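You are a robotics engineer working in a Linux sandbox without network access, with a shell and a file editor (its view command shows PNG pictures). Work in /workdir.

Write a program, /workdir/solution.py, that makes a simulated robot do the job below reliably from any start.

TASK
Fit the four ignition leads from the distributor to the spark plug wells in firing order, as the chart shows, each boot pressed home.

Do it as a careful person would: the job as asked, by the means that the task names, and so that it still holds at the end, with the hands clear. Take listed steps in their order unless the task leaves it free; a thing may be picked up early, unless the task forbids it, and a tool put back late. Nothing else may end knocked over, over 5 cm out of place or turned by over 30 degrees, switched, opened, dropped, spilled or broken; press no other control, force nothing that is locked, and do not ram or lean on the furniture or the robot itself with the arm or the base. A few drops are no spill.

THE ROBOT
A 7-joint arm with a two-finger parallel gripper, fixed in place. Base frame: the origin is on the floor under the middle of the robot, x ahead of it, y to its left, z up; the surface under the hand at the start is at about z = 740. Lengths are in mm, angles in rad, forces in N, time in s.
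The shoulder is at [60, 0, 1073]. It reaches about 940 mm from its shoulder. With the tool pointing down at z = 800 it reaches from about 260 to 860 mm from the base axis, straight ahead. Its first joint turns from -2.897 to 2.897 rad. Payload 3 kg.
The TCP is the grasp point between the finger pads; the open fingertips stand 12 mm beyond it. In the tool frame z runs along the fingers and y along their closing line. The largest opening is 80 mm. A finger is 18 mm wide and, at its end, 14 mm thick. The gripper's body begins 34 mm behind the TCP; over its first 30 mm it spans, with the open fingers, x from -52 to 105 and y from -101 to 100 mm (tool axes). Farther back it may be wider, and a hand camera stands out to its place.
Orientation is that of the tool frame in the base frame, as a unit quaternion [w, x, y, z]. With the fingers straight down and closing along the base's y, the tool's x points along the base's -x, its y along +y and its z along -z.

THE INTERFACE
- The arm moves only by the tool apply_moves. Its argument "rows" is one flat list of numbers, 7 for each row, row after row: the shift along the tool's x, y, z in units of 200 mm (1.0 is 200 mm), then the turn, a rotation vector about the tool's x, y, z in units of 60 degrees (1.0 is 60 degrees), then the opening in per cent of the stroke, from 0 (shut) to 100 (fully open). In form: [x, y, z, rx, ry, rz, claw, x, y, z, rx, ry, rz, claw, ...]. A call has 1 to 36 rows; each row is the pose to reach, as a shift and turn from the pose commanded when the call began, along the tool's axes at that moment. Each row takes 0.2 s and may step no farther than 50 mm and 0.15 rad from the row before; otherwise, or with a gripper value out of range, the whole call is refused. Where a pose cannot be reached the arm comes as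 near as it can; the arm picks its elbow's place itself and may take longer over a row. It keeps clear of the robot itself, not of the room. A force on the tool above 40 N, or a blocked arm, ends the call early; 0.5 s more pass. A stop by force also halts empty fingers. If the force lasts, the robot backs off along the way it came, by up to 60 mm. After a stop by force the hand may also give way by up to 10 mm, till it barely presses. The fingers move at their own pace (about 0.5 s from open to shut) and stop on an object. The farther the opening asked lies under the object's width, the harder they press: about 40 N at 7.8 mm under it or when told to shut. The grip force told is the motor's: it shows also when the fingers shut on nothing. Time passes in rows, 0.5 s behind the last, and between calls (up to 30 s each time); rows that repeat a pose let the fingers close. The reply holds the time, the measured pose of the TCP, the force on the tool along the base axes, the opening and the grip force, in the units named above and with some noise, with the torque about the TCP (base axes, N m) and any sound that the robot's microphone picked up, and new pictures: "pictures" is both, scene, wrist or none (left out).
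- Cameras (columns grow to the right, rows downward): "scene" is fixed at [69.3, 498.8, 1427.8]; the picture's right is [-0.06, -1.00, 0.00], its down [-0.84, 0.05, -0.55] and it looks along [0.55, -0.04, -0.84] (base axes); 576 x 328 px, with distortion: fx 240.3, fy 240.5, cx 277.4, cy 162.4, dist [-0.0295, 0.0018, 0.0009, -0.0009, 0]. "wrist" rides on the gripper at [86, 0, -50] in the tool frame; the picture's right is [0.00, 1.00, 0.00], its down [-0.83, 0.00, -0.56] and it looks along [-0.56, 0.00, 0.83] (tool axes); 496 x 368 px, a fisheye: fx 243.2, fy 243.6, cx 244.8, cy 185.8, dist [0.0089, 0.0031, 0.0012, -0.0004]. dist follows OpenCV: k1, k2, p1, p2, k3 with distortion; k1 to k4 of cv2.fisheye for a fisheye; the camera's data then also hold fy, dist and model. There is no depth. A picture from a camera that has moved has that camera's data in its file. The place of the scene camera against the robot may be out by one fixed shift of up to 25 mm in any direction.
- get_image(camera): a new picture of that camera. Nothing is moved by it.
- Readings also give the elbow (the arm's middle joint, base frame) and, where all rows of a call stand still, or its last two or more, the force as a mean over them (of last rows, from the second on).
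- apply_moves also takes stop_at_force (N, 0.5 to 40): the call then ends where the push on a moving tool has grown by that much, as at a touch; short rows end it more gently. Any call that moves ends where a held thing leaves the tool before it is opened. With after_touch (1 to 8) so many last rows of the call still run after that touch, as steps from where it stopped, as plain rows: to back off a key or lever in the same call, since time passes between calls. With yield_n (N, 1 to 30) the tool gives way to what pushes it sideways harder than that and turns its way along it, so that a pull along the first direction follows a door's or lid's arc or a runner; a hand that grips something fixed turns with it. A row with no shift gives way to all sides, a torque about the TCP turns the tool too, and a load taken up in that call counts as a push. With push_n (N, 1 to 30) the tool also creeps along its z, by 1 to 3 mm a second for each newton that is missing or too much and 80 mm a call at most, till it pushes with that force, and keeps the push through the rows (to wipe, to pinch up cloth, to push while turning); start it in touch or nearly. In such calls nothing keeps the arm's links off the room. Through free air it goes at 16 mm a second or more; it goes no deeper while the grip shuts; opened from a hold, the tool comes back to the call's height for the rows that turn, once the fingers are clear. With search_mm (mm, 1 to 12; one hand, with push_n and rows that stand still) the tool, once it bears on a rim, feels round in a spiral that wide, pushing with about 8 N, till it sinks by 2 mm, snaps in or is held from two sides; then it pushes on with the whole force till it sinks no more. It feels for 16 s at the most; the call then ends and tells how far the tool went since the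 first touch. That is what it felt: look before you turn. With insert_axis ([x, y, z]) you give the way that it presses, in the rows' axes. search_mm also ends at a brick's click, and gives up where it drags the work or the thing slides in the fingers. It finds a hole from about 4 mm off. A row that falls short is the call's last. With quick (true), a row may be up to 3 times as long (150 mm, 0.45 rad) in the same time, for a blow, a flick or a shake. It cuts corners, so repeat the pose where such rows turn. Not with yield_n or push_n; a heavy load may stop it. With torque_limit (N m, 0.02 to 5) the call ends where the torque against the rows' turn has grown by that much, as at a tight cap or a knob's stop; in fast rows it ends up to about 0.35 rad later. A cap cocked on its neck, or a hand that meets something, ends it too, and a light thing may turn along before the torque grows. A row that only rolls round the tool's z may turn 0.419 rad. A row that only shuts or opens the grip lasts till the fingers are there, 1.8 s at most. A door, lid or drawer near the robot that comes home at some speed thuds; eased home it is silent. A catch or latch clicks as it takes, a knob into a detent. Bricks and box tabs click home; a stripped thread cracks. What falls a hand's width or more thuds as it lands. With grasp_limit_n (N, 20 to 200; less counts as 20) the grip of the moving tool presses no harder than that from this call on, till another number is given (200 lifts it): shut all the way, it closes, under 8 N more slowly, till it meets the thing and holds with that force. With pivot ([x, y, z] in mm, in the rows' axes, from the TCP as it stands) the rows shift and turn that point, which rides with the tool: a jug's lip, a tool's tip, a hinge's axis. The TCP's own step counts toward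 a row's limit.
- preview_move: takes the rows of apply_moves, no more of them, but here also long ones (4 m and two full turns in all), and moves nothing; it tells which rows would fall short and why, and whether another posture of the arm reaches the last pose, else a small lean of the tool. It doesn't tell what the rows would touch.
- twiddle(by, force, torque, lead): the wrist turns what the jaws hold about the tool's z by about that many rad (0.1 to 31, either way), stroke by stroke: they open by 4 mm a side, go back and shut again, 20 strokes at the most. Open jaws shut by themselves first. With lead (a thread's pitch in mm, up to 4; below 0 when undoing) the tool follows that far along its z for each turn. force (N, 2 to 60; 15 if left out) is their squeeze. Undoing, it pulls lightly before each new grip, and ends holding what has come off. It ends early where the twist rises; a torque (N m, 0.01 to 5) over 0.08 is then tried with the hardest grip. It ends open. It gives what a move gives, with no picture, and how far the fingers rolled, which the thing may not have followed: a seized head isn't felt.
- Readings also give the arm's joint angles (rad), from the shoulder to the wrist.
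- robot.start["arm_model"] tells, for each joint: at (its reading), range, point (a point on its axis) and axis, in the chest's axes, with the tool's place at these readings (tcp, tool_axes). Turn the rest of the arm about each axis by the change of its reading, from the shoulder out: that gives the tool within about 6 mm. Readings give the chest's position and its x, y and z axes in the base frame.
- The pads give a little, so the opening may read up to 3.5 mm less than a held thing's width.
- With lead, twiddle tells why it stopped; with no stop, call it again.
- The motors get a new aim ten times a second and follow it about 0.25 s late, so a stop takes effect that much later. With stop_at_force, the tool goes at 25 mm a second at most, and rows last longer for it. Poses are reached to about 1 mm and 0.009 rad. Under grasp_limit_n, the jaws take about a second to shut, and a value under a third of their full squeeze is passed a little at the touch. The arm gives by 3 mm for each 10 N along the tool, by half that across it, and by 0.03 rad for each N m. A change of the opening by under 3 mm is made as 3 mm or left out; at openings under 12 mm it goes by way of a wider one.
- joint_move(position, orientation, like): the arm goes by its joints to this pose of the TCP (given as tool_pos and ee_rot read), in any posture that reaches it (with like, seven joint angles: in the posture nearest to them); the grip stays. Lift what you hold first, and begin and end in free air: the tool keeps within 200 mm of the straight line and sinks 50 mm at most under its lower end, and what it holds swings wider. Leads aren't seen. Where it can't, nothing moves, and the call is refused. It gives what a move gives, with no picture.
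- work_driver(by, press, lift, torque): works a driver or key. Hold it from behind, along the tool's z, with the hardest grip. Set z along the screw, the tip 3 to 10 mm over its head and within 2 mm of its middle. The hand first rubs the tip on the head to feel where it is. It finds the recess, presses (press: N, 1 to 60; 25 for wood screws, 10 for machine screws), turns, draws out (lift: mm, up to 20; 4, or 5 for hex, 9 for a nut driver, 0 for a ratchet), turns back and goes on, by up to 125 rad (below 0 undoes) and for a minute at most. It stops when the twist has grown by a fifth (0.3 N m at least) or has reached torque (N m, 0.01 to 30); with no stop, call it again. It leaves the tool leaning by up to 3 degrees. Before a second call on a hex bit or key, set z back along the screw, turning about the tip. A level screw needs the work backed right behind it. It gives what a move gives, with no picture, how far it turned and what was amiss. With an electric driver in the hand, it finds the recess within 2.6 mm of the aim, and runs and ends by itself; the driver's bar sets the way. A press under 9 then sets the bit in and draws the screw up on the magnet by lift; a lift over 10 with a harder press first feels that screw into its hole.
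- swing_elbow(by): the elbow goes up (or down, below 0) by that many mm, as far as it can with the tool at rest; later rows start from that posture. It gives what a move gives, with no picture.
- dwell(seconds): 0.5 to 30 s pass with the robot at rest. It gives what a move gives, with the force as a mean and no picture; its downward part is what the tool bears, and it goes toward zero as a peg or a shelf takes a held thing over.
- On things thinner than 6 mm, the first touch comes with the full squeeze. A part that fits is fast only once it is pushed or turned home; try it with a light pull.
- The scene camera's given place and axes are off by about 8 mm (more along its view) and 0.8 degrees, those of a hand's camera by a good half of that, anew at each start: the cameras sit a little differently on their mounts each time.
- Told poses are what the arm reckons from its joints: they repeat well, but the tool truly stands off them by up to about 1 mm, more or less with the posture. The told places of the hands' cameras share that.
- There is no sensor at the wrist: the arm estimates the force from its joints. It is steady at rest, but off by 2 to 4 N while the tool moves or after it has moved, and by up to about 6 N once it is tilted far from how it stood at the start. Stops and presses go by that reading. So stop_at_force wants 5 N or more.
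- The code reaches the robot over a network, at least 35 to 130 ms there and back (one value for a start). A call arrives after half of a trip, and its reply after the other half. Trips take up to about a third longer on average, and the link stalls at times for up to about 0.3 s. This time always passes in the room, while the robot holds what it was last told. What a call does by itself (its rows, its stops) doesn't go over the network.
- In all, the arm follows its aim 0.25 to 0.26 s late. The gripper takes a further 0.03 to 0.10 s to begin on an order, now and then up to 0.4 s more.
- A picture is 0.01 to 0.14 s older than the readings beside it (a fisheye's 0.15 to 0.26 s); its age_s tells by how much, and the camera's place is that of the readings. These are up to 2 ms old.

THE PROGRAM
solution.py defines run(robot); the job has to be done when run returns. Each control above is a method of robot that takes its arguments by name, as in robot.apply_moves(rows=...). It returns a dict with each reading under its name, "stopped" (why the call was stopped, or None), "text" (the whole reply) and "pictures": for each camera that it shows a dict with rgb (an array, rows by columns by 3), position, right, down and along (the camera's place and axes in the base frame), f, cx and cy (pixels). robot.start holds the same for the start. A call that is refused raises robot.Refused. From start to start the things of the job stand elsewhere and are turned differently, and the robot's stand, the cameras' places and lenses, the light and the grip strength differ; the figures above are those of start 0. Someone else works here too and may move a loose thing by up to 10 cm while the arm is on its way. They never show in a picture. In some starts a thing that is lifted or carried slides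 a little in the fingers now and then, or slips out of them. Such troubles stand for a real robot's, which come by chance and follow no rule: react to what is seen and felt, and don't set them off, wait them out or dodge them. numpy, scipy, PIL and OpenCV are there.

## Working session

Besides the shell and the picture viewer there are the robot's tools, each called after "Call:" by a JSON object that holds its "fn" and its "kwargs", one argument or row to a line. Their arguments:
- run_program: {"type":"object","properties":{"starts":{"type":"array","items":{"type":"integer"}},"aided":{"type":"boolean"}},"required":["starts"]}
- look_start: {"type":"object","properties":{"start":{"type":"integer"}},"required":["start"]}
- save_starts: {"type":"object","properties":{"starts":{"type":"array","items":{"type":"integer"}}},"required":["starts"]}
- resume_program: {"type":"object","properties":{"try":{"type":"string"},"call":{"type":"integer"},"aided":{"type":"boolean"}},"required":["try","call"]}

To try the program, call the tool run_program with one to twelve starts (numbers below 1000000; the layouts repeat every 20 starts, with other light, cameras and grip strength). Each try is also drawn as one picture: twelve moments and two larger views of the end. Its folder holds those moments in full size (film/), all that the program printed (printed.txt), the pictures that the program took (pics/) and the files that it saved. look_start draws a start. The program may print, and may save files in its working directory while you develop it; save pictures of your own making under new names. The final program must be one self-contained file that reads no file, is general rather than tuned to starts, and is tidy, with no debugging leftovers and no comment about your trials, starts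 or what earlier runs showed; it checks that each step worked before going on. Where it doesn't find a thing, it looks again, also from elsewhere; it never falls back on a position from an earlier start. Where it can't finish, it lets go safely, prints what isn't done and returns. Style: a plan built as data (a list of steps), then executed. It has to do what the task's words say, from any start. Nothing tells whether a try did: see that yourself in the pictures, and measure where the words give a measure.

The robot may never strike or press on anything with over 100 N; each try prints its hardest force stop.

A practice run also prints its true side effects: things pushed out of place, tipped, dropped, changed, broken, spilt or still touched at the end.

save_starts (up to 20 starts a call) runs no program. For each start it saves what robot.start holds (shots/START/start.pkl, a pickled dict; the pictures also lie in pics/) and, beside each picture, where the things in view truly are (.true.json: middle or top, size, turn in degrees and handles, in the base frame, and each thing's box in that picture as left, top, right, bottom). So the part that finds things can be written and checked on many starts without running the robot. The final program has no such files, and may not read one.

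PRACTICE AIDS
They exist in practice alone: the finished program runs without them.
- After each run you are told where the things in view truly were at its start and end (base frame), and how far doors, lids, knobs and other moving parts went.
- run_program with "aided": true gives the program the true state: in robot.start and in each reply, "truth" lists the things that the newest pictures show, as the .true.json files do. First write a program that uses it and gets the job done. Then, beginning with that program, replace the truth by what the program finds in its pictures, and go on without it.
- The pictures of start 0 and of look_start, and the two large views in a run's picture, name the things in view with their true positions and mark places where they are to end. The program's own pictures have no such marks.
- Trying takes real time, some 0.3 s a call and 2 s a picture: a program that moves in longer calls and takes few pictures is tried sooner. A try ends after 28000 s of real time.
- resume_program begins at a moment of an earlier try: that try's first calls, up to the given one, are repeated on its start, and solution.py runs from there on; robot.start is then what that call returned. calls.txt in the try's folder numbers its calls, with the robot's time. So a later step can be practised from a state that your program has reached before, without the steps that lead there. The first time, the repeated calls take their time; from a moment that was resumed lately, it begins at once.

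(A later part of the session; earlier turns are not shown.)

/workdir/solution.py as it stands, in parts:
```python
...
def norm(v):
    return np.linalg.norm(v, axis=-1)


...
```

```bash
cd /workdir; grep -h "^preview" runs/0{28,29,30}*/notes.txt | shuf -n 4 --random-source=solution.py; grep -h -A1 "^preview" runs/030*/notes.txt | grep -v -E "^preview|^--|mv|move" | head -3; grep -c "fell short" runs/0{20,24,28,29,30}*/notes.txt | grep -v ":0"; python - <<'E'
import glob,re,numpy as np
for f in sorted(glob.glob('/workdir/runs/0[23]*/notes.txt')):
    if f.split('/')[-2][:3] not in ('024','028','029','030'): continue
    step=''
    for l in open(f):
        if l.startswith('STEP'): step=' '.join(l.split()[3:6:2])
        m=re.match(r'\s+mv (\S+) \[(.*?)\] err \[(.*?)\] F \[(.*?)\] w (\S+) q \[(.*?)\] (.*)',l)
        if m and 'stopped' not in m[7]:
            e=np.array(m[3].split(),float)
            if np.linalg.norm(e)>9: print(f.split('/')[-2][-12:].replace('start',''),step,m[1],np.array(m[2].split(),float).round(),e.round(),'w',m[5],np.array(m[6].split(),float).round(1))
E
```

```text
preview would fall short: row 1, 2, 3, 4, 5 (row 1: the arm is stretched; short by 11.0 mm and 0.0 rad; another posture of the arm reaches the last pose)
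preview would fall short: row 18, 19, 20, 21, 22 (row 18: joint 3, 6 at its end (1 is at the shoulder); short by 18.0 mm and 0.0 rad; another posture of the arm reaches the last pose)
preview would fall short: row 17, 18, 19, 20, 21, 22 (row 17: joint 6 at its end (1 is at the shoulder); short by 6.0 mm and 0.0 rad; another posture of the arm reaches the last pose)
preview would fall short: row 1, 2, 3, 4, 5, 6 (row 1: joint 7 at its end (1 is at the shoulder); short by 15.0 mm and 0.0 rad; another posture of the arm reaches the last pose)
runs/024_start60/notes.txt:1
runs/028_start118/notes.txt:1
runs/029_start120/notes.txt:1
runs/029_start127/notes.txt:1
024_60 first plug 83.90 [ 385.  179. 1114.] [  -1.    0. -191.] w 11.80 [ 1.6  0.2 -1.3  2.4 -2.5 -0.6  2.1]
024_60 first plug 85.10 [ 384.  179. 1114.] [   0.   -1. -188.] w 11.80 [ 1.6  0.2 -1.4  2.4 -2.6 -0.6  2.1]
024_60 first plug 86.10 [ 384.  178. 1114.] [  -0.   -0. -183.] w 11.80 [ 1.7  0.2 -1.4  2.4 -2.6 -0.6  2.1]
024_60 first plug 87.00 [ 384.  178. 1114.] [  -0.    0. -181.] w 11.80 [ 1.8  0.2 -1.5  2.4 -2.6 -0.6  2.1]
024_60 first plug 181.00 [560. 137. 793.] [-1. -0. 17.] w 11.80 [ 0.9  0.5 -0.6  2.3  0.5  0.5 -0.4]
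024_60 first plug 198.50 [ 560.  137. 1114.] [ -0.  -1. -64.] w 26.70 [ 1.  -0.1 -0.8  2.2 -0.1  1.   0.1]
024_60 first plug 280.80 [385. 338. 865.] [ 3. 11. 91.] w 11.90 [ 0.8  0.4 -0.   1.8  0.2  1.6 -3. ]
024_60 first plug 320.70 [ 410.  353. 1114.] [ -0.  -0. -34.] w 26.70 [ 0.7 -0.1  0.1  2.1  0.1  1.3 -2.9]
024_60 second plug 498.40 [442. 278. 864.] [ 7.  8. 90.] w 11.90 [ 0.6  0.5 -0.   1.7  0.1  1.8 -3. ]
024_60 second distributor 588.90 [436. 475. 877.] [-0. -0. 47.] w 15.10 [ 0.7  0.8  0.   1.4  0.5  1.7 -2.5]
024_60 second distributor 614.10 [433. 474. 844.] [ 1.  1. 10.] w 15.10 [ 0.6  0.9  0.1  1.4  0.5  1.6 -2.6]
024_60 third plug 696.50 [260. 445. 863.] [ 4. -6. 68.] w 11.80 [-0.6  0.8  1.6  2.6 -2.1  0.6  1.6]
024_60 third plug 736.00 [ 245.  419. 1114.] [  0.   0. -35.] w 26.70 [-0.7  0.9  2.1  2.4 -0.9  1.2  0.8]
024_60 third distributor 811.90 [441. 419. 877.] [ 17.   7. 122.] w 14.80 [ 0.2  0.9  0.8  1.2 -0.1  2.  -2.5]
024_60 third distributor 840.30 [440. 419. 845.] [ 1.  1. 10.] w 14.80 [ 0.1  1.   0.7  1.5 -0.   1.6 -2.4]
024_60 fourth plug 915.10 [560. 137. 792.] [ 2. -2. 17.] w 11.90 [ 0.2  0.4  0.   2.3 -0.   0.4  0. ]
024_60 fourth plug 932.50 [ 560.  137. 1114.] [ -1.  -1. -65.] w 26.90 [ 0.2 -0.1  0.   2.2  0.   1.  -0. ]
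024_60 fourth plug 996.80 [560. 137. 793.] [-1.  1. 17.] w 11.80 [ 0.9  0.5 -0.5  2.3  0.5  0.5 -0.4]
024_60 fourth plug 1014.20 [ 560.  137. 1114.] [  1.   0. -65.] w 26.70 [ 1.1 -0.1 -0.8  2.2 -0.1  1.   0. ]
024_60 fourth plug 1090.20 [314. 391. 864.] [-25. -45. 118.] w 11.80 [ 1.  -0.3  0.3  2.9 -2.2  0.9  0.4]
024_60 fourth plug 1161.10 [ 283.  382. 1114.] [  0.   4. -16.] w 27.40 [ 1.3 -0.4 -0.2  2.4 -0.2  1.  -2.2]
024_60 fourth distributor 1335.00 [469. 444. 877.] [-190.   15.  156.] w 14.80 [-1.   0.1  2.2  2.2 -0.1  1.  -1. ]
024_60 fourth distributor 1342.70 [469. 444. 877.] [ -1.   2. 150.] w 14.80 [-1.4 -0.4  2.1  1.9  0.5  1.1  0.8]
024_60 fourth distributor 1360.50 [468. 445. 844.] [ 1.  1. 11.] w 14.70 [-2.1 -1.1  2.4  1.3  1.2  2.   0.4]
024_62 first plug 102.20 [562. -34. 865.] [ 9.  7. 91.] w 11.50 [-0.1  0.5 -0.   1.7  0.2  1.7 -2.9]
024_62 first plug 120.20 [560. -34. 819.] [ 2. -0.  9.] w 17.80 [-0.1  0.6 -0.   1.8  0.2  1.4 -3. ]
024_62 first plug 133.90 [ 588.  -46. 1115.] [ -2.  -1. -38.] w 26.90 [-0.1  0.  -0.   2.   0.1  1.3 -2.9]
024_62 first distributor 230.40 [653.  30. 844.] [ 1.  1. 10.] w 15.00 [-0.3  1.1  0.8  1.3 -1.   2.  -3.4]
024_62 second plug 314.20 [ 563. -116.  864.] [ 23.  -5. 111.] w 11.50 [-0.2  0.6 -0.   1.4  0.1  2.  -3. ]
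024_62 second plug 341.20 [ 561. -116.  818.] [ 1. -1. 10.] w 17.80 [-0.2  0.7 -0.   1.6  0.1  1.6 -3.1]
024_62 second distributor 414.30 [694.  29. 878.] [-1. -0. 61.] w 15.00 [-0.2  0.9  0.1  1.1  0.5  1.8 -2.5]
024_62 second distributor 428.60 [693.  30. 845.] [ 1. -2. 11.] w 14.70 [-0.2  1.   0.1  1.1  0.4  1.7 -2.6]
024_62 third plug 503.50 [546. 133. 865.] [-26.  -5. 111.] w 11.50 [ 0.7 -0.2 -0.3  2.8 -2.4  0.9 -0.4]
024_62 third plug 533.30 [ 516.  138. 1115.] [  2.  -2. -34.] w 26.90 [ 0.9 -0.4 -0.5  2.4 -0.4  0.8 -2.4]
024_62 third distributor 603.70 [654. -11. 878.] [-40.  53. 178.] w 15.00 [ 1.9 -0.1 -2.   2.1  0.8  1.1 -2. ]
024_62 fourth plug 724.50 [ 474. -303.  794.] [ 0. -1. 17.] w 11.50 [-1.3  0.5  0.6  2.3 -0.6  0.5  0.4]
024_62 fourth plug 741.80 [ 473. -304. 1115.] [ -0.   1. -65.] w 26.60 [-1.5 -0.1  0.8  2.2  0.1  1.  -0.1]
024_62 fourth plug 813.30 [547.  48. 866.] [-15.  20.  82.] w 11.50 [-1.6  0.6  1.8  2.7 -2.2  0.9  1.4]
024_62 fourth distributor 912.80 [693. -11. 878.] [ -0.  -0. 160.] w 15.00 [-0.4  0.5  0.2  1.6  0.7  1.5 -2.1]
024_62 fourth distributor 942.50 [692. -11. 844.] [ 1. -1. 10.] w 15.00 [-0.4  0.8  0.2  1.6  0.7  1.2 -2.3]
024_64 first plug 114.80 [482. 434. 818.] [-0. -0. 11.] w 17.80 [ 1.   0.5 -0.2  2.1  2.2  0.4 -2.5]
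024_64 first distributor 197.20 [517. 552. 844.] [ 2. -0. 10.] w 14.80 [ 0.6  1.1  0.2  0.9  0.4  1.5 -2.3]
024_64 second plug 286.70 [550. 381. 864.] [  5. -12. 131.] w 11.50 [0.3 0.9 0.  1.1 0.8 2.1 0.8]
024_64 second plug 316.90 [547. 383. 819.] [ 1. -2.  9.] w 17.80 [0.4 1.2 0.1 1.  0.8 1.9 0.7]
024_64 second plug 331.30 [ 577.  369. 1114.] [ -2.   2. -35.] w 27.00 [ 0.7  0.4 -0.1  1.6  0.2  1.4  0.9]
024_64 second distributor 390.60 [534. 587. 877.] [-0. -0. 55.] w 14.40 [ 1.4  1.1 -0.8  1.  -0.   1.3  1.8]
024_64 second distributor 445.40 [535. 586. 844.] [-2.  2. 13.] w 14.40 [ 1.4  1.2 -0.7  1.  -0.   1.3  1.8]
024_64 second distributor 468.00 [ 459.  518. 1114.] [ 21.  29. -48.] w 24.40 [ 1.4  0.6 -0.6  1.4  0.1  1.3  1.6]
024_64 third plug 533.20 [363. 552. 864.] [-15. -22. 111.] w 11.50 [ 1.5  0.2 -0.4  2.3 -2.4  0.7 -0.4]
024_64 third plug 584.50 [ 341.  535. 1114.] [  4.  -2. -35.] w 27.80 [ 1.3  0.  -0.2  2.  -0.1  0.8 -2.6]
024_64 third distributor 647.80 [546. 524. 877.] [-80.  10. 164.] w 14.80 [ 0.2  0.6  0.9  1.6 -0.5  1.2 -0.7]
024_64 third distributor 678.90 [545. 523. 844.] [ 2.  0. 10.] w 14.80 [ 0.2  1.4  1.   0.8 -0.3  1.6 -2. ]
024_64 third distributor 693.90 [ 512.  478. 1114.] [  2.   3. -22.] w 24.10 [ 0.3  0.4  0.6  1.5 -0.2  1.3 -2. ]
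024_64 fourth plug 785.00 [599. 212. 792.] [ 0. -1. 17.] w 11.50 [-0.6  0.8  0.9  2.2 -1.5  0.5  1. ]
024_64 fourth plug 802.70 [ 593.  211. 1114.] [  2.   1. -65.] w 26.60 [-1.   0.6  1.6  2.  -0.7  1.1  0.5]
024_64 fourth plug 875.20 [424. 493. 864.] [ 5. -6. 69.] w 11.80 [-0.4  0.9  1.2  2.2 -2.2  0.4  1.4]
024_64 fourth distributor 997.90 [572. 549. 877.] [-68. -37. 169.] w 14.80 [ 0.1  0.6  1.   1.5 -0.5  1.3 -0.6]
024_64 fourth distributor 1016.30 [572. 549. 843.] [ 1. -1. 11.] w 14.80 [ 0.   1.3  1.1  1.2 -0.4  1.1 -1.6]
024_66 first plug 99.10 [563.  15. 865.] [10.  6. 91.] w 11.90 [-0.   0.5 -0.   1.7  0.2  1.7 -2.8]
024_66 first plug 138.10 [ 589.    5. 1114.] [ -0.  -0. -34.] w 27.00 [-0.   0.   0.   2.   0.1  1.3 -2.8]
024_66 first distributor 213.30 [654.  80. 844.] [ 1.  1. 10.] w 15.10 [-0.2  1.2  0.9  1.2 -1.   2.  -3.3]
024_66 second plug 304.40 [562. -66. 864.] [ 24.  -6. 112.] w 11.90 [-0.2  0.6 -0.   1.5  0.2  1.9 -3. ]
024_66 second distributor 406.40 [695.  78. 877.] [ 0.  0. 60.] w 15.10 [-0.1  0.9  0.1  1.1  0.5  1.8 -2.4]
024_66 third plug 531.30 [ 498. -276.  794.] [ 1.  2. 17.] w 11.90 [-0.5  0.4 -0.   2.3  0.   0.4 -0. ]
024_66 third plug 548.70 [ 497. -276. 1114.] [  1.  -0. -65.] w 27.00 [-0.5 -0.1 -0.1  2.2 -0.   1.   0. ]
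024_66 third plug 625.20 [546. 180. 865.] [ 5. -4. 69.] w 11.90 [-1.2  0.7  1.5  2.5 -2.1  0.6  1.5]
024_66 third distributor 728.60 [654.  38. 878.] [-30.  44. 176.] w 14.90 [ 2.  -0.3 -2.   2.1  0.7  1.  -2. ]
024_66 fourth plug 824.60 [468. 346. 793.] [-1. -1. 17.] w 11.90 [ 0.7  0.4 -0.   2.3  0.   0.4 -0. ]
024_66 fourth plug 841.80 [ 467.  346. 1114.] [ -0.  -1. -65.] w 26.70 [ 0.7 -0.   0.   2.2  0.   1.  -0. ]
024_66 fourth plug 914.20 [547.  99. 865.] [-0. -4. 68.] w 11.90 [-1.5  0.8  1.5  2.6 -2.1  0.6  1.6]
024_66 fourth plug 944.90 [ 519.   96. 1114.] [  1.  -0. -33.] w 27.00 [-1.6  0.9  2.   2.4 -0.9  1.2  0.7]
024_66 fourth distributor 1024.20 [693.  32. 877.] [-28.  14. 175.] w 15.10 [ 2.  -0.4 -2.   2.   0.6  1.  -1.8]
024_67 first plug 144.60 [ 59. 522. 794.] [ 0.  1. 18.] w 11.70 [ 1.6  0.4  0.   2.3 -0.   0.4 -0.4]
024_67 first plug 161.90 [  59.  522. 1114.] [ -1.  -0. -65.] w 26.70 [ 1.5 -0.   0.   2.2 -0.   1.  -0.4]
024_67 first plug 228.50 [ 58. 523. 793.] [ 1.  0. 17.] w 11.70 [ 1.6  0.4  0.   2.3 -0.   0.4 -0.4]
024_67 first plug 245.60 [  59.  522. 1114.] [ -0.  -0. -66.] w 26.70 [ 1.5 -0.   0.1  2.2  0.   1.  -0.4]
024_67 first plug 315.30 [386. 338. 864.] [-14.   3.  70.] w 11.70 [ 0.8  0.2 -0.   2.1  0.2  1.3 -2.9]
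024_67 first distributor 448.30 [598. 213. 788.] [ -1.  -1. 118.] w 18.00 [ 0.4  0.6  0.   1.6 -0.   1.4  0. ]
024_67 first distributor 467.00 [ 608.  217. 1114.] [  1.   1. -77.] w 27.00 [ 0.3  0.3  0.   1.7 -0.   1.4  0. ]
024_67 first distributor 538.50 [ 606.  216. 1114.] [ -0.   3. -46.] w 26.40 [ 0.3  0.1  0.   1.9  0.   1.1 -0.3]
024_67 first distributor 612.00 [386. 338. 864.] [ 2. 12. 91.] w 11.70 [ 0.8  0.4 -0.   1.8  0.2  1.6 -2.9]
024_67 first distributor 750.60 [406. 448. 845.] [ 1. -0. 10.] w 15.00 [ 0.   1.   0.9  1.6 -0.1  1.4 -2.2]
024_67 second plug 828.10 [444. 281. 864.] [ 35.  20. 133.] w 11.40 [ 0.2  1.   0.6  1.1 -0.   2.4  0.6]
024_67 second plug 897.60 [ 474.  292. 1114.] [ -1.  -1. -31.] w 27.30 [-0.1  0.   0.7  2.   0.   1.4  0.2]
024_67 second distributor 954.00 [440. 475. 878.] [-0. -0. 47.] w 14.70 [ 0.7  0.6  0.   1.6  0.5  1.4 -2.5]
024_67 second distributor 984.90 [440. 474. 844.] [ 2.  1. 10.] w 14.70 [ 0.7  0.7  0.1  1.6  0.5  1.3 -2.5]
024_67 third plug 1072.10 [564. 104. 792.] [-0.  2. 17.] w 11.70 [-0.4  0.5  0.6  2.3 -0.6  0.5  0.4]
024_67 third plug 1089.40 [ 564.  104. 1114.] [ -1.   0. -65.] w 26.70 [-0.6 -0.1  0.8  2.2  0.1  1.  -0.1]
024_67 third plug 1164.30 [260. 444. 865.] [-15.   0.  65.] w 11.70 [-0.5  0.4  1.6  2.6 -2.1  0.7  1.6]
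024_67 third plug 1209.60 [ 249.  418. 1114.] [ -0.   1. -35.] w 27.00 [-0.8  0.8  2.1  2.4 -0.8  1.2  0.6]
024_67 third distributor 1284.20 [435. 420. 878.] [-10.   8. 146.] w 15.00 [-0.4  1.1  1.7  2.  -1.1  1.5 -1.1]
024_67 fourth plug 1377.70 [563. 140. 770.] [ 12. -39.  45.] w 5.40 [ 0.2  0.4 -0.   2.3  0.   0.4 -0.1]
024_67 fourth plug 1394.80 [ 563.  140. 1114.] [ -1.   1. -66.] w 15.30 [ 0.3 -0.  -0.   2.2  0.   1.  -0. ]
024_67 fourth plug 1465.30 [316. 388. 864.] [11.  6. 43.] w 11.70 [-0.7  0.8  1.5  2.6 -2.   0.6  1.4]
024_67 fourth distributor 1595.90 [104. 524. 793.] [-0. -1. 94.] w 17.70 [ 1.4  0.6  0.   1.7 -0.   1.6  0. ]
024_67 fourth distributor 1615.70 [ 105.  538. 1114.] [  0.   1. -40.] w 27.60 [ 1.4  0.1  0.1  1.9 -0.   1.3  0. ]
024_67 fourth distributor 1717.20 [121. 576. 770.] [41. -4. 98.] w 5.10 [ 0.4  0.6  1.   2.2 -1.1  0.5  0.7]
024_67 fourth distributor 1737.00 [ 121.  571. 1114.] [ -0.  -1. -46.] w 15.30 [ 0.   0.4  1.6  2.  -0.5  1.1  0.4]
024_67 fourth distributor 1847.90 [ 75. 522. 793.] [-0.  0. 73.] w 11.70 [ 0.4  0.5  1.   2.4 -1.8  0.5 -1.3]
024_67 fourth distributor 1865.70 [  71.  514. 1114.] [  0.  -1. -80.] w 26.70 [ 0.8 -0.2  0.8  2.4  0.1  0.6 -2.8]
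024_67 fourth distributor 1941.00 [ 85. 506. 793.] [ 1.  2. 48.] w 11.70 [ 0.5  0.5  0.9  2.4 -1.4  0.3  1.1]
024_67 fourth distributor 1959.70 [  85.  500. 1114.] [  2.  -0. -65.] w 26.70 [-0.3  0.6  1.9  2.3 -0.6  1.   0.4]
024_67 fourth distributor 2044.30 [ 67. 560. 773.] [  0.   0. 114.] w 15.30 [ 0.4  0.6  1.   2.3 -1.5  0.3 -2. ]
024_67 fourth distributor 2063.30 [  66.  551. 1114.] [ -0.  -0. -65.] w 24.30 [-0.1  0.5  1.7  2.2 -0.7  0.9 -2.7]
024_67 fourth distributor 2158.10 [ 63. 499. 779.] [-1.  1. 86.] w 14.70 [ 1.5  0.2  0.   2.5 -1.3  0.4 -1.1]
024_67 fourth distributor 2175.20 [  56.  494. 1114.] [ -1.  -1. -81.] w 23.70 [ 1.6 -0.2 -0.   2.4 -0.3  0.8 -2. ]
024_67 fourth distributor 2253.80 [ 38. 558. 793.] [ -0.  -0. 117.] w 11.70 [ 0.5  0.4  1.   2.3 -1.7  0.5 -1.4]
024_67 fourth distributor 2274.00 [  33.  546. 1114.] [  0.  -0. -39.] w 26.70 [ 0.7 -0.1  0.9  2.2  0.   0.9 -2.8]
024_67 fourth distributor 2358.60 [ 20. 576. 794.] [ -1.   1. 117.] w 11.70 [ 0.6  0.4  1.   2.3 -1.7  0.5 -1.4]
024_67 fourth distributor 2378.50 [  16.  563. 1114.] [ -0.   1. -40.] w 26.70 [ 0.5 -0.1  1.2  2.1 -0.   0.9 -2.7]
024_67 fourth distributor 2515.20 [ 93. 539. 793.] [ 0.  0. 73.] w 11.70 [ 0.5  0.5  1.   2.4 -1.7  0.5 -1.4]
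024_67 fourth distributor 2532.70 [  88.  530. 1114.] [ -0.   1. -80.] w 26.70 [-0.2  0.4  1.8  2.3 -0.7  0.8 -2.2]
024_67 fourth distributor 2615.70 [ 56. 540. 793.] [-0. -1. 94.] w 11.70 [ 0.5  0.4  1.   2.4 -2.   0.5 -1.1]
024_67 fourth distributor 2635.20 [  50.  527. 1114.] [  2.   0. -39.] w 26.70 [ 0.9 -0.2  0.7  2.3  0.   0.9 -2.8]
024_67 fourth distributor 2695.40 [  50.  524. 1114.] [  2.  -0. -16.] w 35.70 [-0.2  0.4  1.9  2.1 -0.5  1.2 -2.4]
024_67 fourth distributor 2756.30 [  63.  522. 1114.] [ -1.  -0. -15.] w 36.30 [-0.   0.7  1.8  2.1 -0.7  1.3 -2.7]
024_67 fourth distributor 2824.40 [  55.  534. 1114.] [ -0.   0. -64.] w 32.10 [-0.1  0.7  1.8  2.2 -0.9  1.  -2.6]
024_67 fourth distributor 2920.20 [ 81. 517. 764.] [ 32. -37.  69.] w 4.80 [1.4 0.3 0.  2.3 0.3 0.8 0.5]
024_67 fourth distributor 2938.90 [  85.  519. 1114.] [  1.   2. -45.] w 14.70 [ 1.4 -0.   0.1  2.1  0.1  1.1  0.8]
024_67 fourth distributor 3018.10 [ 85. 506. 781.] [-1.  0. 35.] w 14.40 [ 1.5  0.4  0.   2.4 -0.   0.4 -3.1]
024_67 fourth distributor 3035.10 [  85.  506. 1114.] [  1.  -1. -65.] w 24.30 [ 1.4 -0.1  0.1  2.2  0.   1.  -3.2]
024_67 fourth distributor 3107.20 [103. 524. 793.] [-0.  2. 18.] w 11.70 [ 1.4  0.4  0.   2.3 -0.   0.4  0. ]
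024_67 fourth distributor 3124.70 [ 104.  524. 1114.] [  0.  -1. -65.] w 26.70 [ 1.4 -0.   0.1  2.2  0.   1.  -0. ]
024_67 fourth distributor 3193.80 [ 67. 524. 793.] [ 2. -0. 48.] w 11.70 [ 0.4  0.6  1.   2.4 -1.4  0.4 -2.1]
024_67 fourth distributor 3212.10 [  67.  519. 1114.] [  0.  -0. -46.] w 26.70 [-0.1  0.6  1.8  2.2 -0.7  1.1 -2.7]
024_67 fourth distributor 3279.60 [ 67. 524. 793.] [ 1.  0. 17.] w 11.70 [ 1.5  0.4  0.1  2.3 -0.   0.4  0. ]
024_67 fourth distributor 3296.90 [  68.  524. 1114.] [ -1.  -2. -65.] w 26.70 [ 1.4 -0.   0.1  2.2  0.   1.  -0. ]
024_67 fourth distributor 3377.20 [314. 390. 864.] [ 20. -19. -11.] w 11.70 [-0.5  0.6  1.3  2.7 -2.7  0.8  0. ]
024_67 fourth distributor 3408.20 [ 287.  379. 1114.] [  1.   4. -32.] w 27.60 [-0.8  0.9  2.1  2.4 -1.   1.3 -1.8]
024_67 fourth distributor 3501.40 [468. 445. 878.] [-86. -77. 181.] w 14.70 [ 1.4 -0.2 -0.6  2.4  0.4  0.9 -1.4]
024_67 fourth distributor 3530.60 [466. 446. 845.] [ 2. -1. 10.] w 14.70 [ 1.1  0.8 -0.5  1.7  1.   1.5 -2.6]
< truncated lines 140-809 >
...rd distributor 1657.40 [698.  74. 878.] [-0. -0. 48.] w 14.50 [-0.1  0.8  0.   1.3  0.6  1.7 -2.4]
030_146 third distributor 1673.10 [697.  75. 845.] [ 0. -1. 10.] w 14.50 [-0.1  0.9  0.1  1.2  0.6  1.6 -2.5]
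030_146 fourth plug 1750.70 [ 522. -249.  770.] [-25. -49.  45.] w 4.80 [-0.6  0.4  0.   2.3 -0.   0.5 -0.1]
030_146 fourth plug 1768.00 [ 522. -249. 1114.] [ -2.   1. -66.] w 15.00 [-0.5 -0.   0.   2.2  0.   1.   0. ]
030_146 fourth plug 1862.70 [ 521. -248.  779.] [ 0.  0. 62.] w 14.50 [-0.5  0.4 -0.   2.   0.   1.  -0. ]
030_146 fourth plug 1880.20 [ 525. -251. 1114.] [  0.  -0. -66.] w 24.50 [-0.4  0.  -0.   2.1 -0.   1.2  0. ]
030_146 fourth plug 1954.60 [ 495. -274.  793.] [-0.  0. 73.] w 11.50 [-1.9  0.7  1.2  2.4 -1.9  0.4 -1.8]
030_146 fourth plug 1972.20 [ 487. -270. 1114.] [ -2.   1. -80.] w 27.50 [-2.4  0.7  1.9  2.4 -0.9  0.9 -2.5]
030_146 fourth plug 2054.90 [549. 104. 864.] [-30. -22. 104.] w 11.20 [ 0.5 -0.2 -0.2  2.7 -2.6  0.6  0.3]
030_146 fourth plug 2134.80 [ 517.  116. 1114.] [  3.  10. -19.] w 27.50 [ 0.8 -0.3 -0.5  2.3 -0.3  1.  -2.2]
030_146 fourth plug 2244.00 [ 520.   96. 1114.] [  1.   1. -35.] w 27.50 [ 2.1  0.8 -2.   2.4  0.8  1.1 -0.5]
030_146 fourth distributor 2430.00 [ 528.  -48. 1154.] [-14.   2.  -4.] w 35.80 [ 1.9  0.6 -2.2  2.2  0.5  1.4 -1.1]
030_146 fourth distributor 2465.40 [695.  38. 878.] [-80. -16. 174.] w 14.80 [ 1.4  0.5 -1.6  2.   0.6  1.2 -2.4]
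030_146 fourth distributor 2501.20 [693.  40. 844.] [ 1. -1. 10.] w 14.80 [ 0.2  1.1 -0.6  1.   0.9  1.9 -2.7]
030_147 first plug 126.70 [ 60. 521. 795.] [-2. -1. 17.] w 11.60 [ 1.6  0.4  0.   2.3 -0.   0.4 -0.4]
030_147 first plug 144.10 [  61.  520. 1116.] [ -1.   1. -65.] w 26.70 [ 1.5 -0.   0.1  2.2  0.   1.  -0.4]
030_147 first plug 230.80 [261. 444. 866.] [-8. 10. 68.] w 11.90 [-0.5  0.6  1.6  2.6 -1.9  0.6  1.3]
030_147 first distributor 355.50 [434. 421. 879.] [-0.  1. 27.] w 15.20 [-0.2  0.8  1.2  2.  -0.9  1.3 -3.4]
030_147 second plug 541.80 [ 366.  301. 1116.] [ -1.   1. -38.] w 27.10 [ 0.2 -0.5  0.5  2.5  0.4  1.  -0.7]
030_147 second distributor 622.20 [405. 454. 879.] [-0.  0. 91.] w 14.90 [ 0.3  1.1  1.2  1.4 -1.1  2.2 -3.3]
030_147 second distributor 639.60 [406. 453. 847.] [-1.  1. 10.] w 14.50 [ 0.4  1.2  1.1  1.4 -1.2  2.1 -3.2]
030_147 third plug 725.80 [446. 279. 867.] [ 36.  12. 131.] w 11.60 [ 0.5  0.8 -0.   1.2  0.3  2.4  0.3]
030_147 third plug 766.90 [ 475.  286. 1116.] [ -0.   0. -31.] w 26.70 [0.6 0.  0.  2.  0.1 1.4 0.3]
030_147 third distributor 840.40 [436. 476. 879.] [-2. -1. 48.] w 14.90 [ 0.7  0.7  0.   1.5  0.6  1.6 -2.5]
030_147 third distributor 870.50 [437. 474. 846.] [ 1.  0. 10.] w 14.90 [ 0.6  0.8  0.1  1.5  0.5  1.5 -2.5]
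030_147 fourth plug 970.00 [565. 103. 795.] [-2. -1. 17.] w 11.60 [ 0.8  0.5 -0.6  2.3  0.5  0.5 -0.4]
030_147 fourth plug 987.40 [ 565.  103. 1116.] [ -1.  -1. -65.] w 26.70 [ 1.  -0.1 -0.8  2.2 -0.1  1.   0.1]
030_147 fourth plug 1057.80 [316. 389. 865.] [-34.  -4. 108.] w 11.90 [ 1.5 -0.2 -0.2  2.8 -2.   1.1 -0.9]
030_147 fourth plug 1128.40 [ 289.  373. 1116.] [  0.   0. -29.] w 27.40 [ 1.6 -0.5 -0.5  2.5 -0.5  0.9 -2.3]
030_147 fourth plug 1482.10 [ 285.  378. 1116.] [  0.  -0. -31.] w 26.70 [ 1.7 -0.5 -0.6  2.5 -0.6  0.9 -2.1]
030_147 fourth distributor 1556.20 [469. 444. 879.] [-31.  -9. 172.] w 14.90 [ 0.5  0.3  0.   1.8  0.9  1.5 -2.2]
030_147 fourth distributor 1594.70 [468. 443. 845.] [ 1. -0. 10.] w 14.50 [ 0.5  0.8  0.1  1.6  0.8  1.4 -2.5]
030_148 first plug 120.00 [257. 447. 864.] [-18. -20. 111.] w 12.20 [ 1.5 -0.2 -0.1  2.8 -2.2  1.  -0.4]
030_148 first plug 150.10 [ 233.  428. 1115.] [  3.  -0. -34.] w 26.90 [ 1.7 -0.4 -0.5  2.5 -0.4  0.9 -2.3]
030_148 first distributor 226.10 [434. 418. 845.] [ 2. -1. 10.] w 15.10 [ 1.2  0.6 -0.6  2.   1.3  1.4 -2.6]
030_148 second plug 367.20 [ 365.  302. 1115.] [  1.  -0. -34.] w 26.90 [ 0.1 -0.5  0.6  2.5  0.4  1.  -0.8]
030_148 second distributor 437.50 [406. 455. 878.] [  2.  -0. 139.] w 14.70 [ 0.5  0.9  0.9  1.2 -0.8  2.2 -3.2]
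030_148 second distributor 456.60 [406. 454. 845.] [0. 1. 9.] w 14.50 [ 0.5  1.1  0.8  1.3 -0.8  2.  -3.2]
030_148 third plug 550.40 [443. 280. 865.] [ 21.  14. 112.] w 12.40 [ 0.6  0.5 -0.   1.6  0.1  1.9 -3. ]
030_148 third distributor 658.00 [433. 478. 878.] [ -0. -36. 151.] w 14.70 [ 0.4  1.1  1.3  1.  -0.9  2.4 -3.1]
030_148 third distributor 678.40 [434. 477. 845.] [-0.  1. 10.] w 14.90 [ 0.5  1.3  1.1  1.1 -1.2  2.2 -3.3]
030_148 fourth plug 759.20 [315. 390. 865.] [-25. -22. 111.] w 12.20 [ 1.3 -0.3 -0.1  2.9 -2.2  0.9 -0.4]
030_148 fourth plug 791.10 [ 289.  375. 1115.] [ -1.  -0. -31.] w 26.70 [ 1.6 -0.5 -0.5  2.6 -0.5  0.9 -2.2]
030_148 fourth distributor 863.60 [463. 447. 878.] [ 33. -19. 125.] w 15.10 [ 0.4  0.5  0.1  1.6  0.7  1.5 -2.3]
030_148 fourth distributor 892.80 [463. 446. 845.] [ 0.  0. 10.] w 14.90 [ 0.5  0.7  0.2  1.7  0.7  1.2 -2.4]
030_148 fourth distributor 907.00 [ 491.  432. 1115.] [-4. -2. -8.] w 23.90 [ 0.6  0.2  0.2  1.8 -0.   1.2 -1.8]
030_150 first distributor 246.90 [469. 453. 845.] [ 1. -0. 10.] w 14.90 [ 0.8  0.6 -0.2  1.8  1.1  1.2 -2.4]
030_150 second plug 325.80 [408. 368. 865.] [-19. -18. 110.] w 11.80 [ 1.2 -0.1 -0.2  2.8 -2.4  1.  -0.3]
030_150 second plug 373.10 [ 380.  356. 1115.] [  4.  -1. -34.] w 27.60 [ 1.3 -0.3 -0.5  2.4 -0.3  0.8 -2.4]
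030_150 second distributor 448.70 [440. 484. 878.] [  35. -112.  168.] w 14.90 [-0.6  0.9  1.7  2.  -0.9  1.4 -2. ]
030_150 second distributor 461.10 [440. 484. 878.] [ 1.  9. 46.] w 14.90 [ 0.4  1.1  1.1  1.2 -1.1  2.1 -3.3]
030_150 second distributor 476.90 [440. 484. 844.] [ 1.  2. 12.] w 14.90 [ 0.6  1.3  1.   1.  -1.2  2.1 -3.3]
030_150 third plug 604.10 [482. 316. 866.] [ 18.  17. 112.] w 11.50 [ 0.6  0.7 -0.   1.3  0.2  2.  -2.8]
030_150 third plug 637.90 [481. 314. 820.] [1. 1. 9.] w 17.50 [ 0.5  0.8  0.   1.6  0.2  1.6 -2.9]
030_150 third distributor 727.60 [470. 511. 878.] [-0. -1. 32.] w 14.60 [ 0.6  0.9  0.1  1.2  0.5  1.7 -2.4]
030_150 third distributor 746.00 [469. 510. 845.] [ 1.  0. 10.] w 14.60 [ 0.6  1.   0.1  1.2  0.5  1.6 -2.4]
030_150 fourth plug 848.40 [350. 424. 866.] [-24. -15. 111.] w 11.80 [ 1.4 -0.1 -0.2  2.7 -2.3  0.9 -0.4]
030_150 fourth plug 895.40 [ 324.  409. 1115.] [  2.   0. -32.] w 27.60 [ 1.5 -0.3 -0.5  2.4 -0.4  0.8 -2.4]
030_150 fourth distributor 967.90 [498. 482. 878.] [-28. -11. 172.] w 14.90 [ 0.4  0.4  0.2  1.7  0.7  1.4 -2.1]
030_150 fourth distributor 989.10 [497. 482. 845.] [ 2. -1. 10.] w 14.90 [ 0.4  0.8  0.3  1.5  0.6  1.3 -2.3]
030_151 first plug 123.70 [295. 621. 864.] [  2. -15.  90.] w 11.90 [ 0.1  0.7  1.1  2.1 -2.   0.5  1.6]
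030_151 first plug 154.30 [295. 624. 819.] [-0. -1. 11.] w 17.80 [ 0.3  0.9  0.9  1.9 -2.1  0.5  1.6]
030_151 first plug 168.50 [ 281.  597. 1113.] [  0.   2. -40.] w 26.80 [ 0.1  0.6  1.4  1.8 -0.8  1.2  0.6]
030_151 first distributor 242.30 [470. 594. 843.] [ 0. -0. 11.] w 14.90 [ 1.1  0.8 -0.4  1.5  1.3  1.2 -2.2]
030_151 second plug 331.00 [546. 259. 793.] [ 0.  0. 69.] w 11.90 [-0.2  0.4  0.6  2.3 -2.1  0.5 -0.8]
030_151 second plug 351.40 [ 532.  259. 1113.] [  1.  -1. -39.] w 26.80 [-0.  -0.1  0.5  2.2 -0.   0.9 -2.7]
030_151 second plug 465.90 [ 507.  268. 1113.] [  0.  -1. -61.] w 26.60 [ 0.5 -0.1  0.1  2.2  0.   1.  -3.2]
030_151 second plug 555.40 [632. 174. 779.] [ 0. -2. 60.] w 14.80 [-0.8  0.8  1.   2.2 -2.   0.4 -1.7]
030_151 second plug 572.60 [ 621.  172. 1113.] [  1.   0. -81.] w 24.70 [-1.1  0.6  1.5  2.1 -0.8  0.9 -2.6]
030_151 second plug 673.00 [ 525.  248. 1113.] [  1.   2. -19.] w 26.60 [ 0.4 -0.1  0.1  2.1 -0.   1.1 -3.1]
030_151 second plug 751.70 [614. 192. 782.] [ 0.  1. 11.] w 14.40 [ 0.3  0.6  0.   2.1 -0.   0.5 -3.1]
030_151 second plug 769.50 [ 614.  192. 1113.] [ -0.  -0. -62.] w 24.50 [ 0.3  0.1  0.1  2.  -0.   1.  -3.1]
030_151 second plug 1003.20 [413. 504. 820.] [ 0. -1. 10.] w 17.50 [ 1.1  0.5 -0.2  2.1  2.1  0.5 -2.4]
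030_151 second distributor 1086.50 [440. 625. 876.] [  34. -118.  170.] w 14.80 [ 1.4  0.4 -0.6  1.7  0.2  1.2  1. ]
030_151 second distributor 1094.40 [440. 625. 876.] [ -1.  -6. 171.] w 14.80 [ 1.1  0.6 -0.2  1.3  0.1  1.3 -1.6]
030_151 second distributor 1148.80 [ 341.  592. 1113.] [  4.  29. -38.] w 24.70 [ 1.5  0.5 -0.3  1.4 -0.3  1.3 -1.3]
030_151 third plug 1370.10 [480. 454. 863.] [-7. -6. 91.] w 11.90 [ 0.1  0.8  0.8  1.4  0.1  1.6 -2.4]
030_151 third plug 1396.80 [478. 454. 818.] [ 1. -0. 10.] w 17.80 [ 0.2  1.1  0.7  1.3 -0.   1.5 -2.4]
030_151 third distributor 1832.20 [464. 656. 877.] [ -27. -157.  178.] w 14.60 [ 0.9  0.2 -0.   1.8  0.   1.1  0.6]
030_151 third distributor 1870.20 [465. 655. 844.] [-1.  1. 10.] w 14.40 [ 1.3  1.3 -0.4  0.7 -0.3  1.4  1.9]
030_151 third distributor 1884.80 [ 379.  572. 1113.] [ 10.  14. -31.] w 24.50 [ 1.3  0.4 -0.2  1.5  0.   1.3  1.7]
030_151 fourth plug 1989.50 [ 508.  268. 1113.] [ -0.  -2. -64.] w 26.60 [ 0.5 -0.1  0.   2.2  0.   1.   0. ]
030_151 fourth plug 2065.60 [352. 564. 864.] [-14.  -2.  91.] w 11.50 [-0.1  0.6  1.2  2.2 -2.1  0.6  1.8]
030_151 fourth distributor 2179.70 [503. 619. 877.] [-44. -15. 177.] w 14.80 [ 0.1  0.6  0.9  1.6  0.5  0.8 -1.6]
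030_151 fourth distributor 2216.50 [502. 620. 845.] [ 1. -1.  9.] w 14.80 [ 0.3  1.2  0.8  1.2  0.2  1.  -1.8]
030_151 fourth distributor 2232.40 [ 434.  544. 1113.] [  4.   2. -22.] w 23.80 [ 0.4  0.4  0.7  1.6 -0.2  1.2 -1.3]
030_152 first plug 111.90 [326. 588. 864.] [-31. -29. 131.] w 11.20 [ 0.8  0.2  0.5  2.3 -2.2  0.9 -0.6]
030_152 first plug 142.90 [329. 590. 818.] [-0. -1. 10.] w 17.60 [ 0.9  0.7  0.4  2.1 -2.5  1.1 -0.4]
030_152 first plug 158.30 [ 303.  570. 1115.] [  4.  -1. -36.] w 27.60 [ 0.6  0.1  0.6  2.  -0.3  0.9 -2.4]
030_152 first distributor 266.40 [506. 560. 845.] [ 0. -0. 10.] w 15.20 [ 0.6  0.9  0.1  1.4  0.9  1.2 -2.2]
030_152 second plug 350.40 [443. 473. 866.] [-17. -15. 111.] w 11.20 [ 1.3  0.1 -0.3  2.4 -2.4  0.8 -0.4]
030_152 second plug 381.60 [ 416.  457. 1115.] [  2.   0. -34.] w 27.60 [ 1.3 -0.  -0.4  2.1 -0.1  0.8 -2.6]
030_152 second distributor 448.90 [474. 591. 878.] [ -64. -152.  171.] w 15.20 [ 1.6  0.1 -0.7  2.   0.1  1.  -0.8]
030_152 second distributor 458.80 [474. 591. 878.] [ -0.   1. 142.] w 14.80 [ 1.6  0.8 -0.9  1.3  0.5  1.3  1.4]
030_152 second distributor 507.10 [475. 589. 844.] [-2.  2. 10.] w 14.80 [ 1.8  1.3 -1.   1.2  0.1  1.2  1.8]
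030_152 third plug 595.00 [515. 417. 866.] [  8.  -6. 130.] w 11.20 [0.4 0.9 0.  1.  0.8 2.1 0.8]
030_152 third plug 626.30 [ 545.  409. 1115.] [ -0.   1. -35.] w 27.60 [ 0.7  0.4 -0.1  1.5  0.2  1.4  0.9]
030_152 third distributor 696.80 [ 464.  457. 1115.] [ -0.   0. -14.] w 28.80 [ 1.6  0.2 -0.8  1.8  0.1  1.2  0.7]
030_152 third distributor 1105.50 [497. 621. 845.] [-0.  1. 10.] w 14.40 [ 0.9  1.4  0.7  0.9 -1.9  1.8 -1. ]
030_152 third distributor 1120.40 [ 419.  550. 1115.] [ 12.  15. -32.] w 24.40 [ 0.2  0.9  1.4  1.4 -1.1  1.6 -1.1]
030_152 fourth plug 1197.90 [ 561.  249. 1115.] [  1.   0. -65.] w 27.60 [0.4 0.1 0.1 2.  0.  1.  0. ]
030_152 fourth plug 1277.00 [ 560.  249. 1115.] [  1.   1. -66.] w 27.60 [0.4 0.1 0.  2.  0.  1.  0. ]
030_152 fourth plug 1350.30 [385. 530. 866.] [-9.  2. 68.] w 11.60 [ 0.   0.6  1.1  2.2 -1.9  0.7  1.8]
030_152 fourth plug 1365.70 [386. 531. 820.] [-0. -1. 10.] w 17.60 [ 0.1  0.8  0.9  2.1 -2.1  0.7  1.9]
030_152 fourth plug 1379.80 [ 362.  513. 1115.] [  2.   1. -38.] w 26.80 [-0.3  0.6  1.6  2.  -0.8  1.1  0.9]
030_152 fourth distributor 1461.60 [538. 586. 879.] [-56. -25. 158.] w 14.40 [ 1.6  0.7 -0.9  1.4  0.5  1.3 -1.4]
030_152 fourth distributor 1485.40 [537. 586. 846.] [ 2. -1. 10.] w 14.40 [ 0.9  1.2 -0.3  0.8  1.   1.5 -2.2]
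030_153 first plug 131.80 [499. 279. 865.] [-13. -13.  92.] w 12.20 [-1.2  0.8  1.6  2.6 -2.3  0.6  1.6]
030_153 first distributor 241.00 [ 557.  256. 1114.] [ -1.  -1. -16.] w 29.00 [ 0.4  0.1  0.   1.9  0.   1.3 -3. ]
030_153 second plug 411.30 [497. 117. 865.] [-2. -8. 69.] w 12.00 [-1.6  0.7  1.6  2.7 -2.3  0.4  1.7]
030_153 second distributor 537.50 [609. 183. 877.] [  1.   1. 153.] w 15.00 [ 0.3  0.8  0.2  1.  -0.2  2.2 -3.3]
030_153 second distributor 583.60 [610. 183. 846.] [ 3.  2. 12.] w 14.80 [ 0.2  0.7  0.2  1.5 -0.2  1.5 -3.2]
030_153 second distributor 696.50 [509.  68. 901.] [-0. -0. 38.] w 5.40 [ 0.2  0.4 -0.1  1.8  0.1  1.7  0.1]
030_153 second distributor 1108.40 [610. 182. 877.] [-29. -91. 162.] w 14.40 [ 0.1  0.   0.   2.1  0.1  1.1 -1.4]
030_153 second distributor 1120.10 [610. 182. 877.] [-1. -0. 20.] w 14.40 [ 0.2  0.8  0.2  1.4 -0.1  1.7 -3.1]
030_153 second distributor 1171.20 [611. 181. 847.] [3. 2. 9.] w 14.60 [ 0.2  1.   0.2  1.1 -0.2  1.9 -3.1]
030_153 third plug 1267.80 [511.  34. 864.] [ 9. -1. 91.] w 12.40 [ 0.   0.4 -0.1  1.9  0.3  1.7 -2.9]
030_153 third distributor 1380.40 [ 557.   81. 1114.] [ -4.   3. -18.] w 24.60 [ 0.1 -0.1  0.   2.2  0.   1.2 -2.9]
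030_153 third distributor 1835.60 [ 546. -172.  793.] [-0. -1. 73.] w 17.80 [-0.3  0.5 -0.   1.8  0.   1.4  0. ]
030_153 third distributor 1853.20 [ 557. -175. 1114.] [  0.   0. -81.] w 26.80 [-0.3  0.1 -0.   2.   0.   1.3  0. ]
030_153 third distributor 1939.00 [512.  34. 864.] [ 38.  -8. 132.] w 12.00 [-0.1  0.7 -0.1  1.4  0.4  2.3  0.3]
030_153 third distributor 1991.80 [ 510.   32. 1114.] [ -0.   1. -55.] w 27.60 [ 0.1 -0.1 -0.1  2.2  0.1  1.3  0.4]
030_153 third distributor 2094.60 [ 578.   62. 1114.] [ -1.   6. -18.] w 24.60 [ 0.1 -0.1  0.   2.1  0.   1.2 -2.4]
030_153 third distributor 2624.10 [643. 181. 877.] [ 0. -0. 10.] w 15.20 [ 1.4  1.4 -1.4  1.5  0.6  1.5  1.7]
030_153 third distributor 2638.20 [644. 180. 844.] [ 0.  3. 10.] w 15.20 [ 1.4  1.5 -1.3  1.5  0.6  1.4  1.8]
030_153 fourth plug 2711.40 [ 547. -172.  793.] [ 1. -1. 17.] w 12.40 [-1.   0.5  0.6  2.3 -0.6  0.5  0.4]
030_153 fourth plug 2728.50 [ 546. -172. 1114.] [ -0.   0. -65.] w 27.20 [-1.3 -0.1  0.9  2.2  0.1  1.  -0.1]
030_153 fourth plug 2791.90 [ 546. -172.  793.] [ 1.  1. 18.] w 12.40 [-1.   0.5  0.6  2.3 -0.6  0.5  0.4]
030_153 fourth plug 2809.10 [ 546. -172. 1114.] [ -0.   0. -65.] w 27.20 [-1.3 -0.1  1.   2.2  0.1  1.  -0.1]
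030_153 fourth plug 2876.90 [498. 202. 865.] [-26.   0. 111.] w 12.00 [ 0.9 -0.1 -0.2  2.7 -1.9  1.  -0.6]
030_153 fourth plug 2922.90 [ 471.  212. 1114.] [  1.  -1. -30.] w 26.80 [ 1.1 -0.4 -0.6  2.4 -0.5  0.9 -2. ]
030_153 fourth distributor 3409.50 [646. 132. 877.] [-61.  19. 156.] w 15.00 [-0.3  0.   0.6  2.1 -0.   1.  -1.1]
030_153 fourth distributor 3443.90 [644. 134. 844.] [ 1. -1.  9.] w 15.00 [-0.6  0.8  0.7  1.8  0.3  1.  -2.1]
030_153 boots 3458.40 3567.10 [504. 119. 818.] [-1. -0. 10.] w 18.40 [ 2.   1.2 -1.2  2.5  2.3  0.5 -0.9]
030_153 boots 3458.40 3591.90 [504. 120. 818.] [-1. -0.  9.] w 18.60 [ 2.   1.3 -1.2  2.6  2.3  0.5 -0.8]
030_153 boots 3458.40 3609.60 [ 474.  124. 1114.] [  0.  -1. -34.] w 27.20 [ 2.2  0.9 -2.1  2.5  0.8  1.2 -0.2]
030_153 boots 3611.50 3748.70 [ 469.  134. 1114.] [ -0.   0. -29.] w 26.80 [ 0.9 -0.5 -0.5  2.5 -0.6  1.  -2. ]
```

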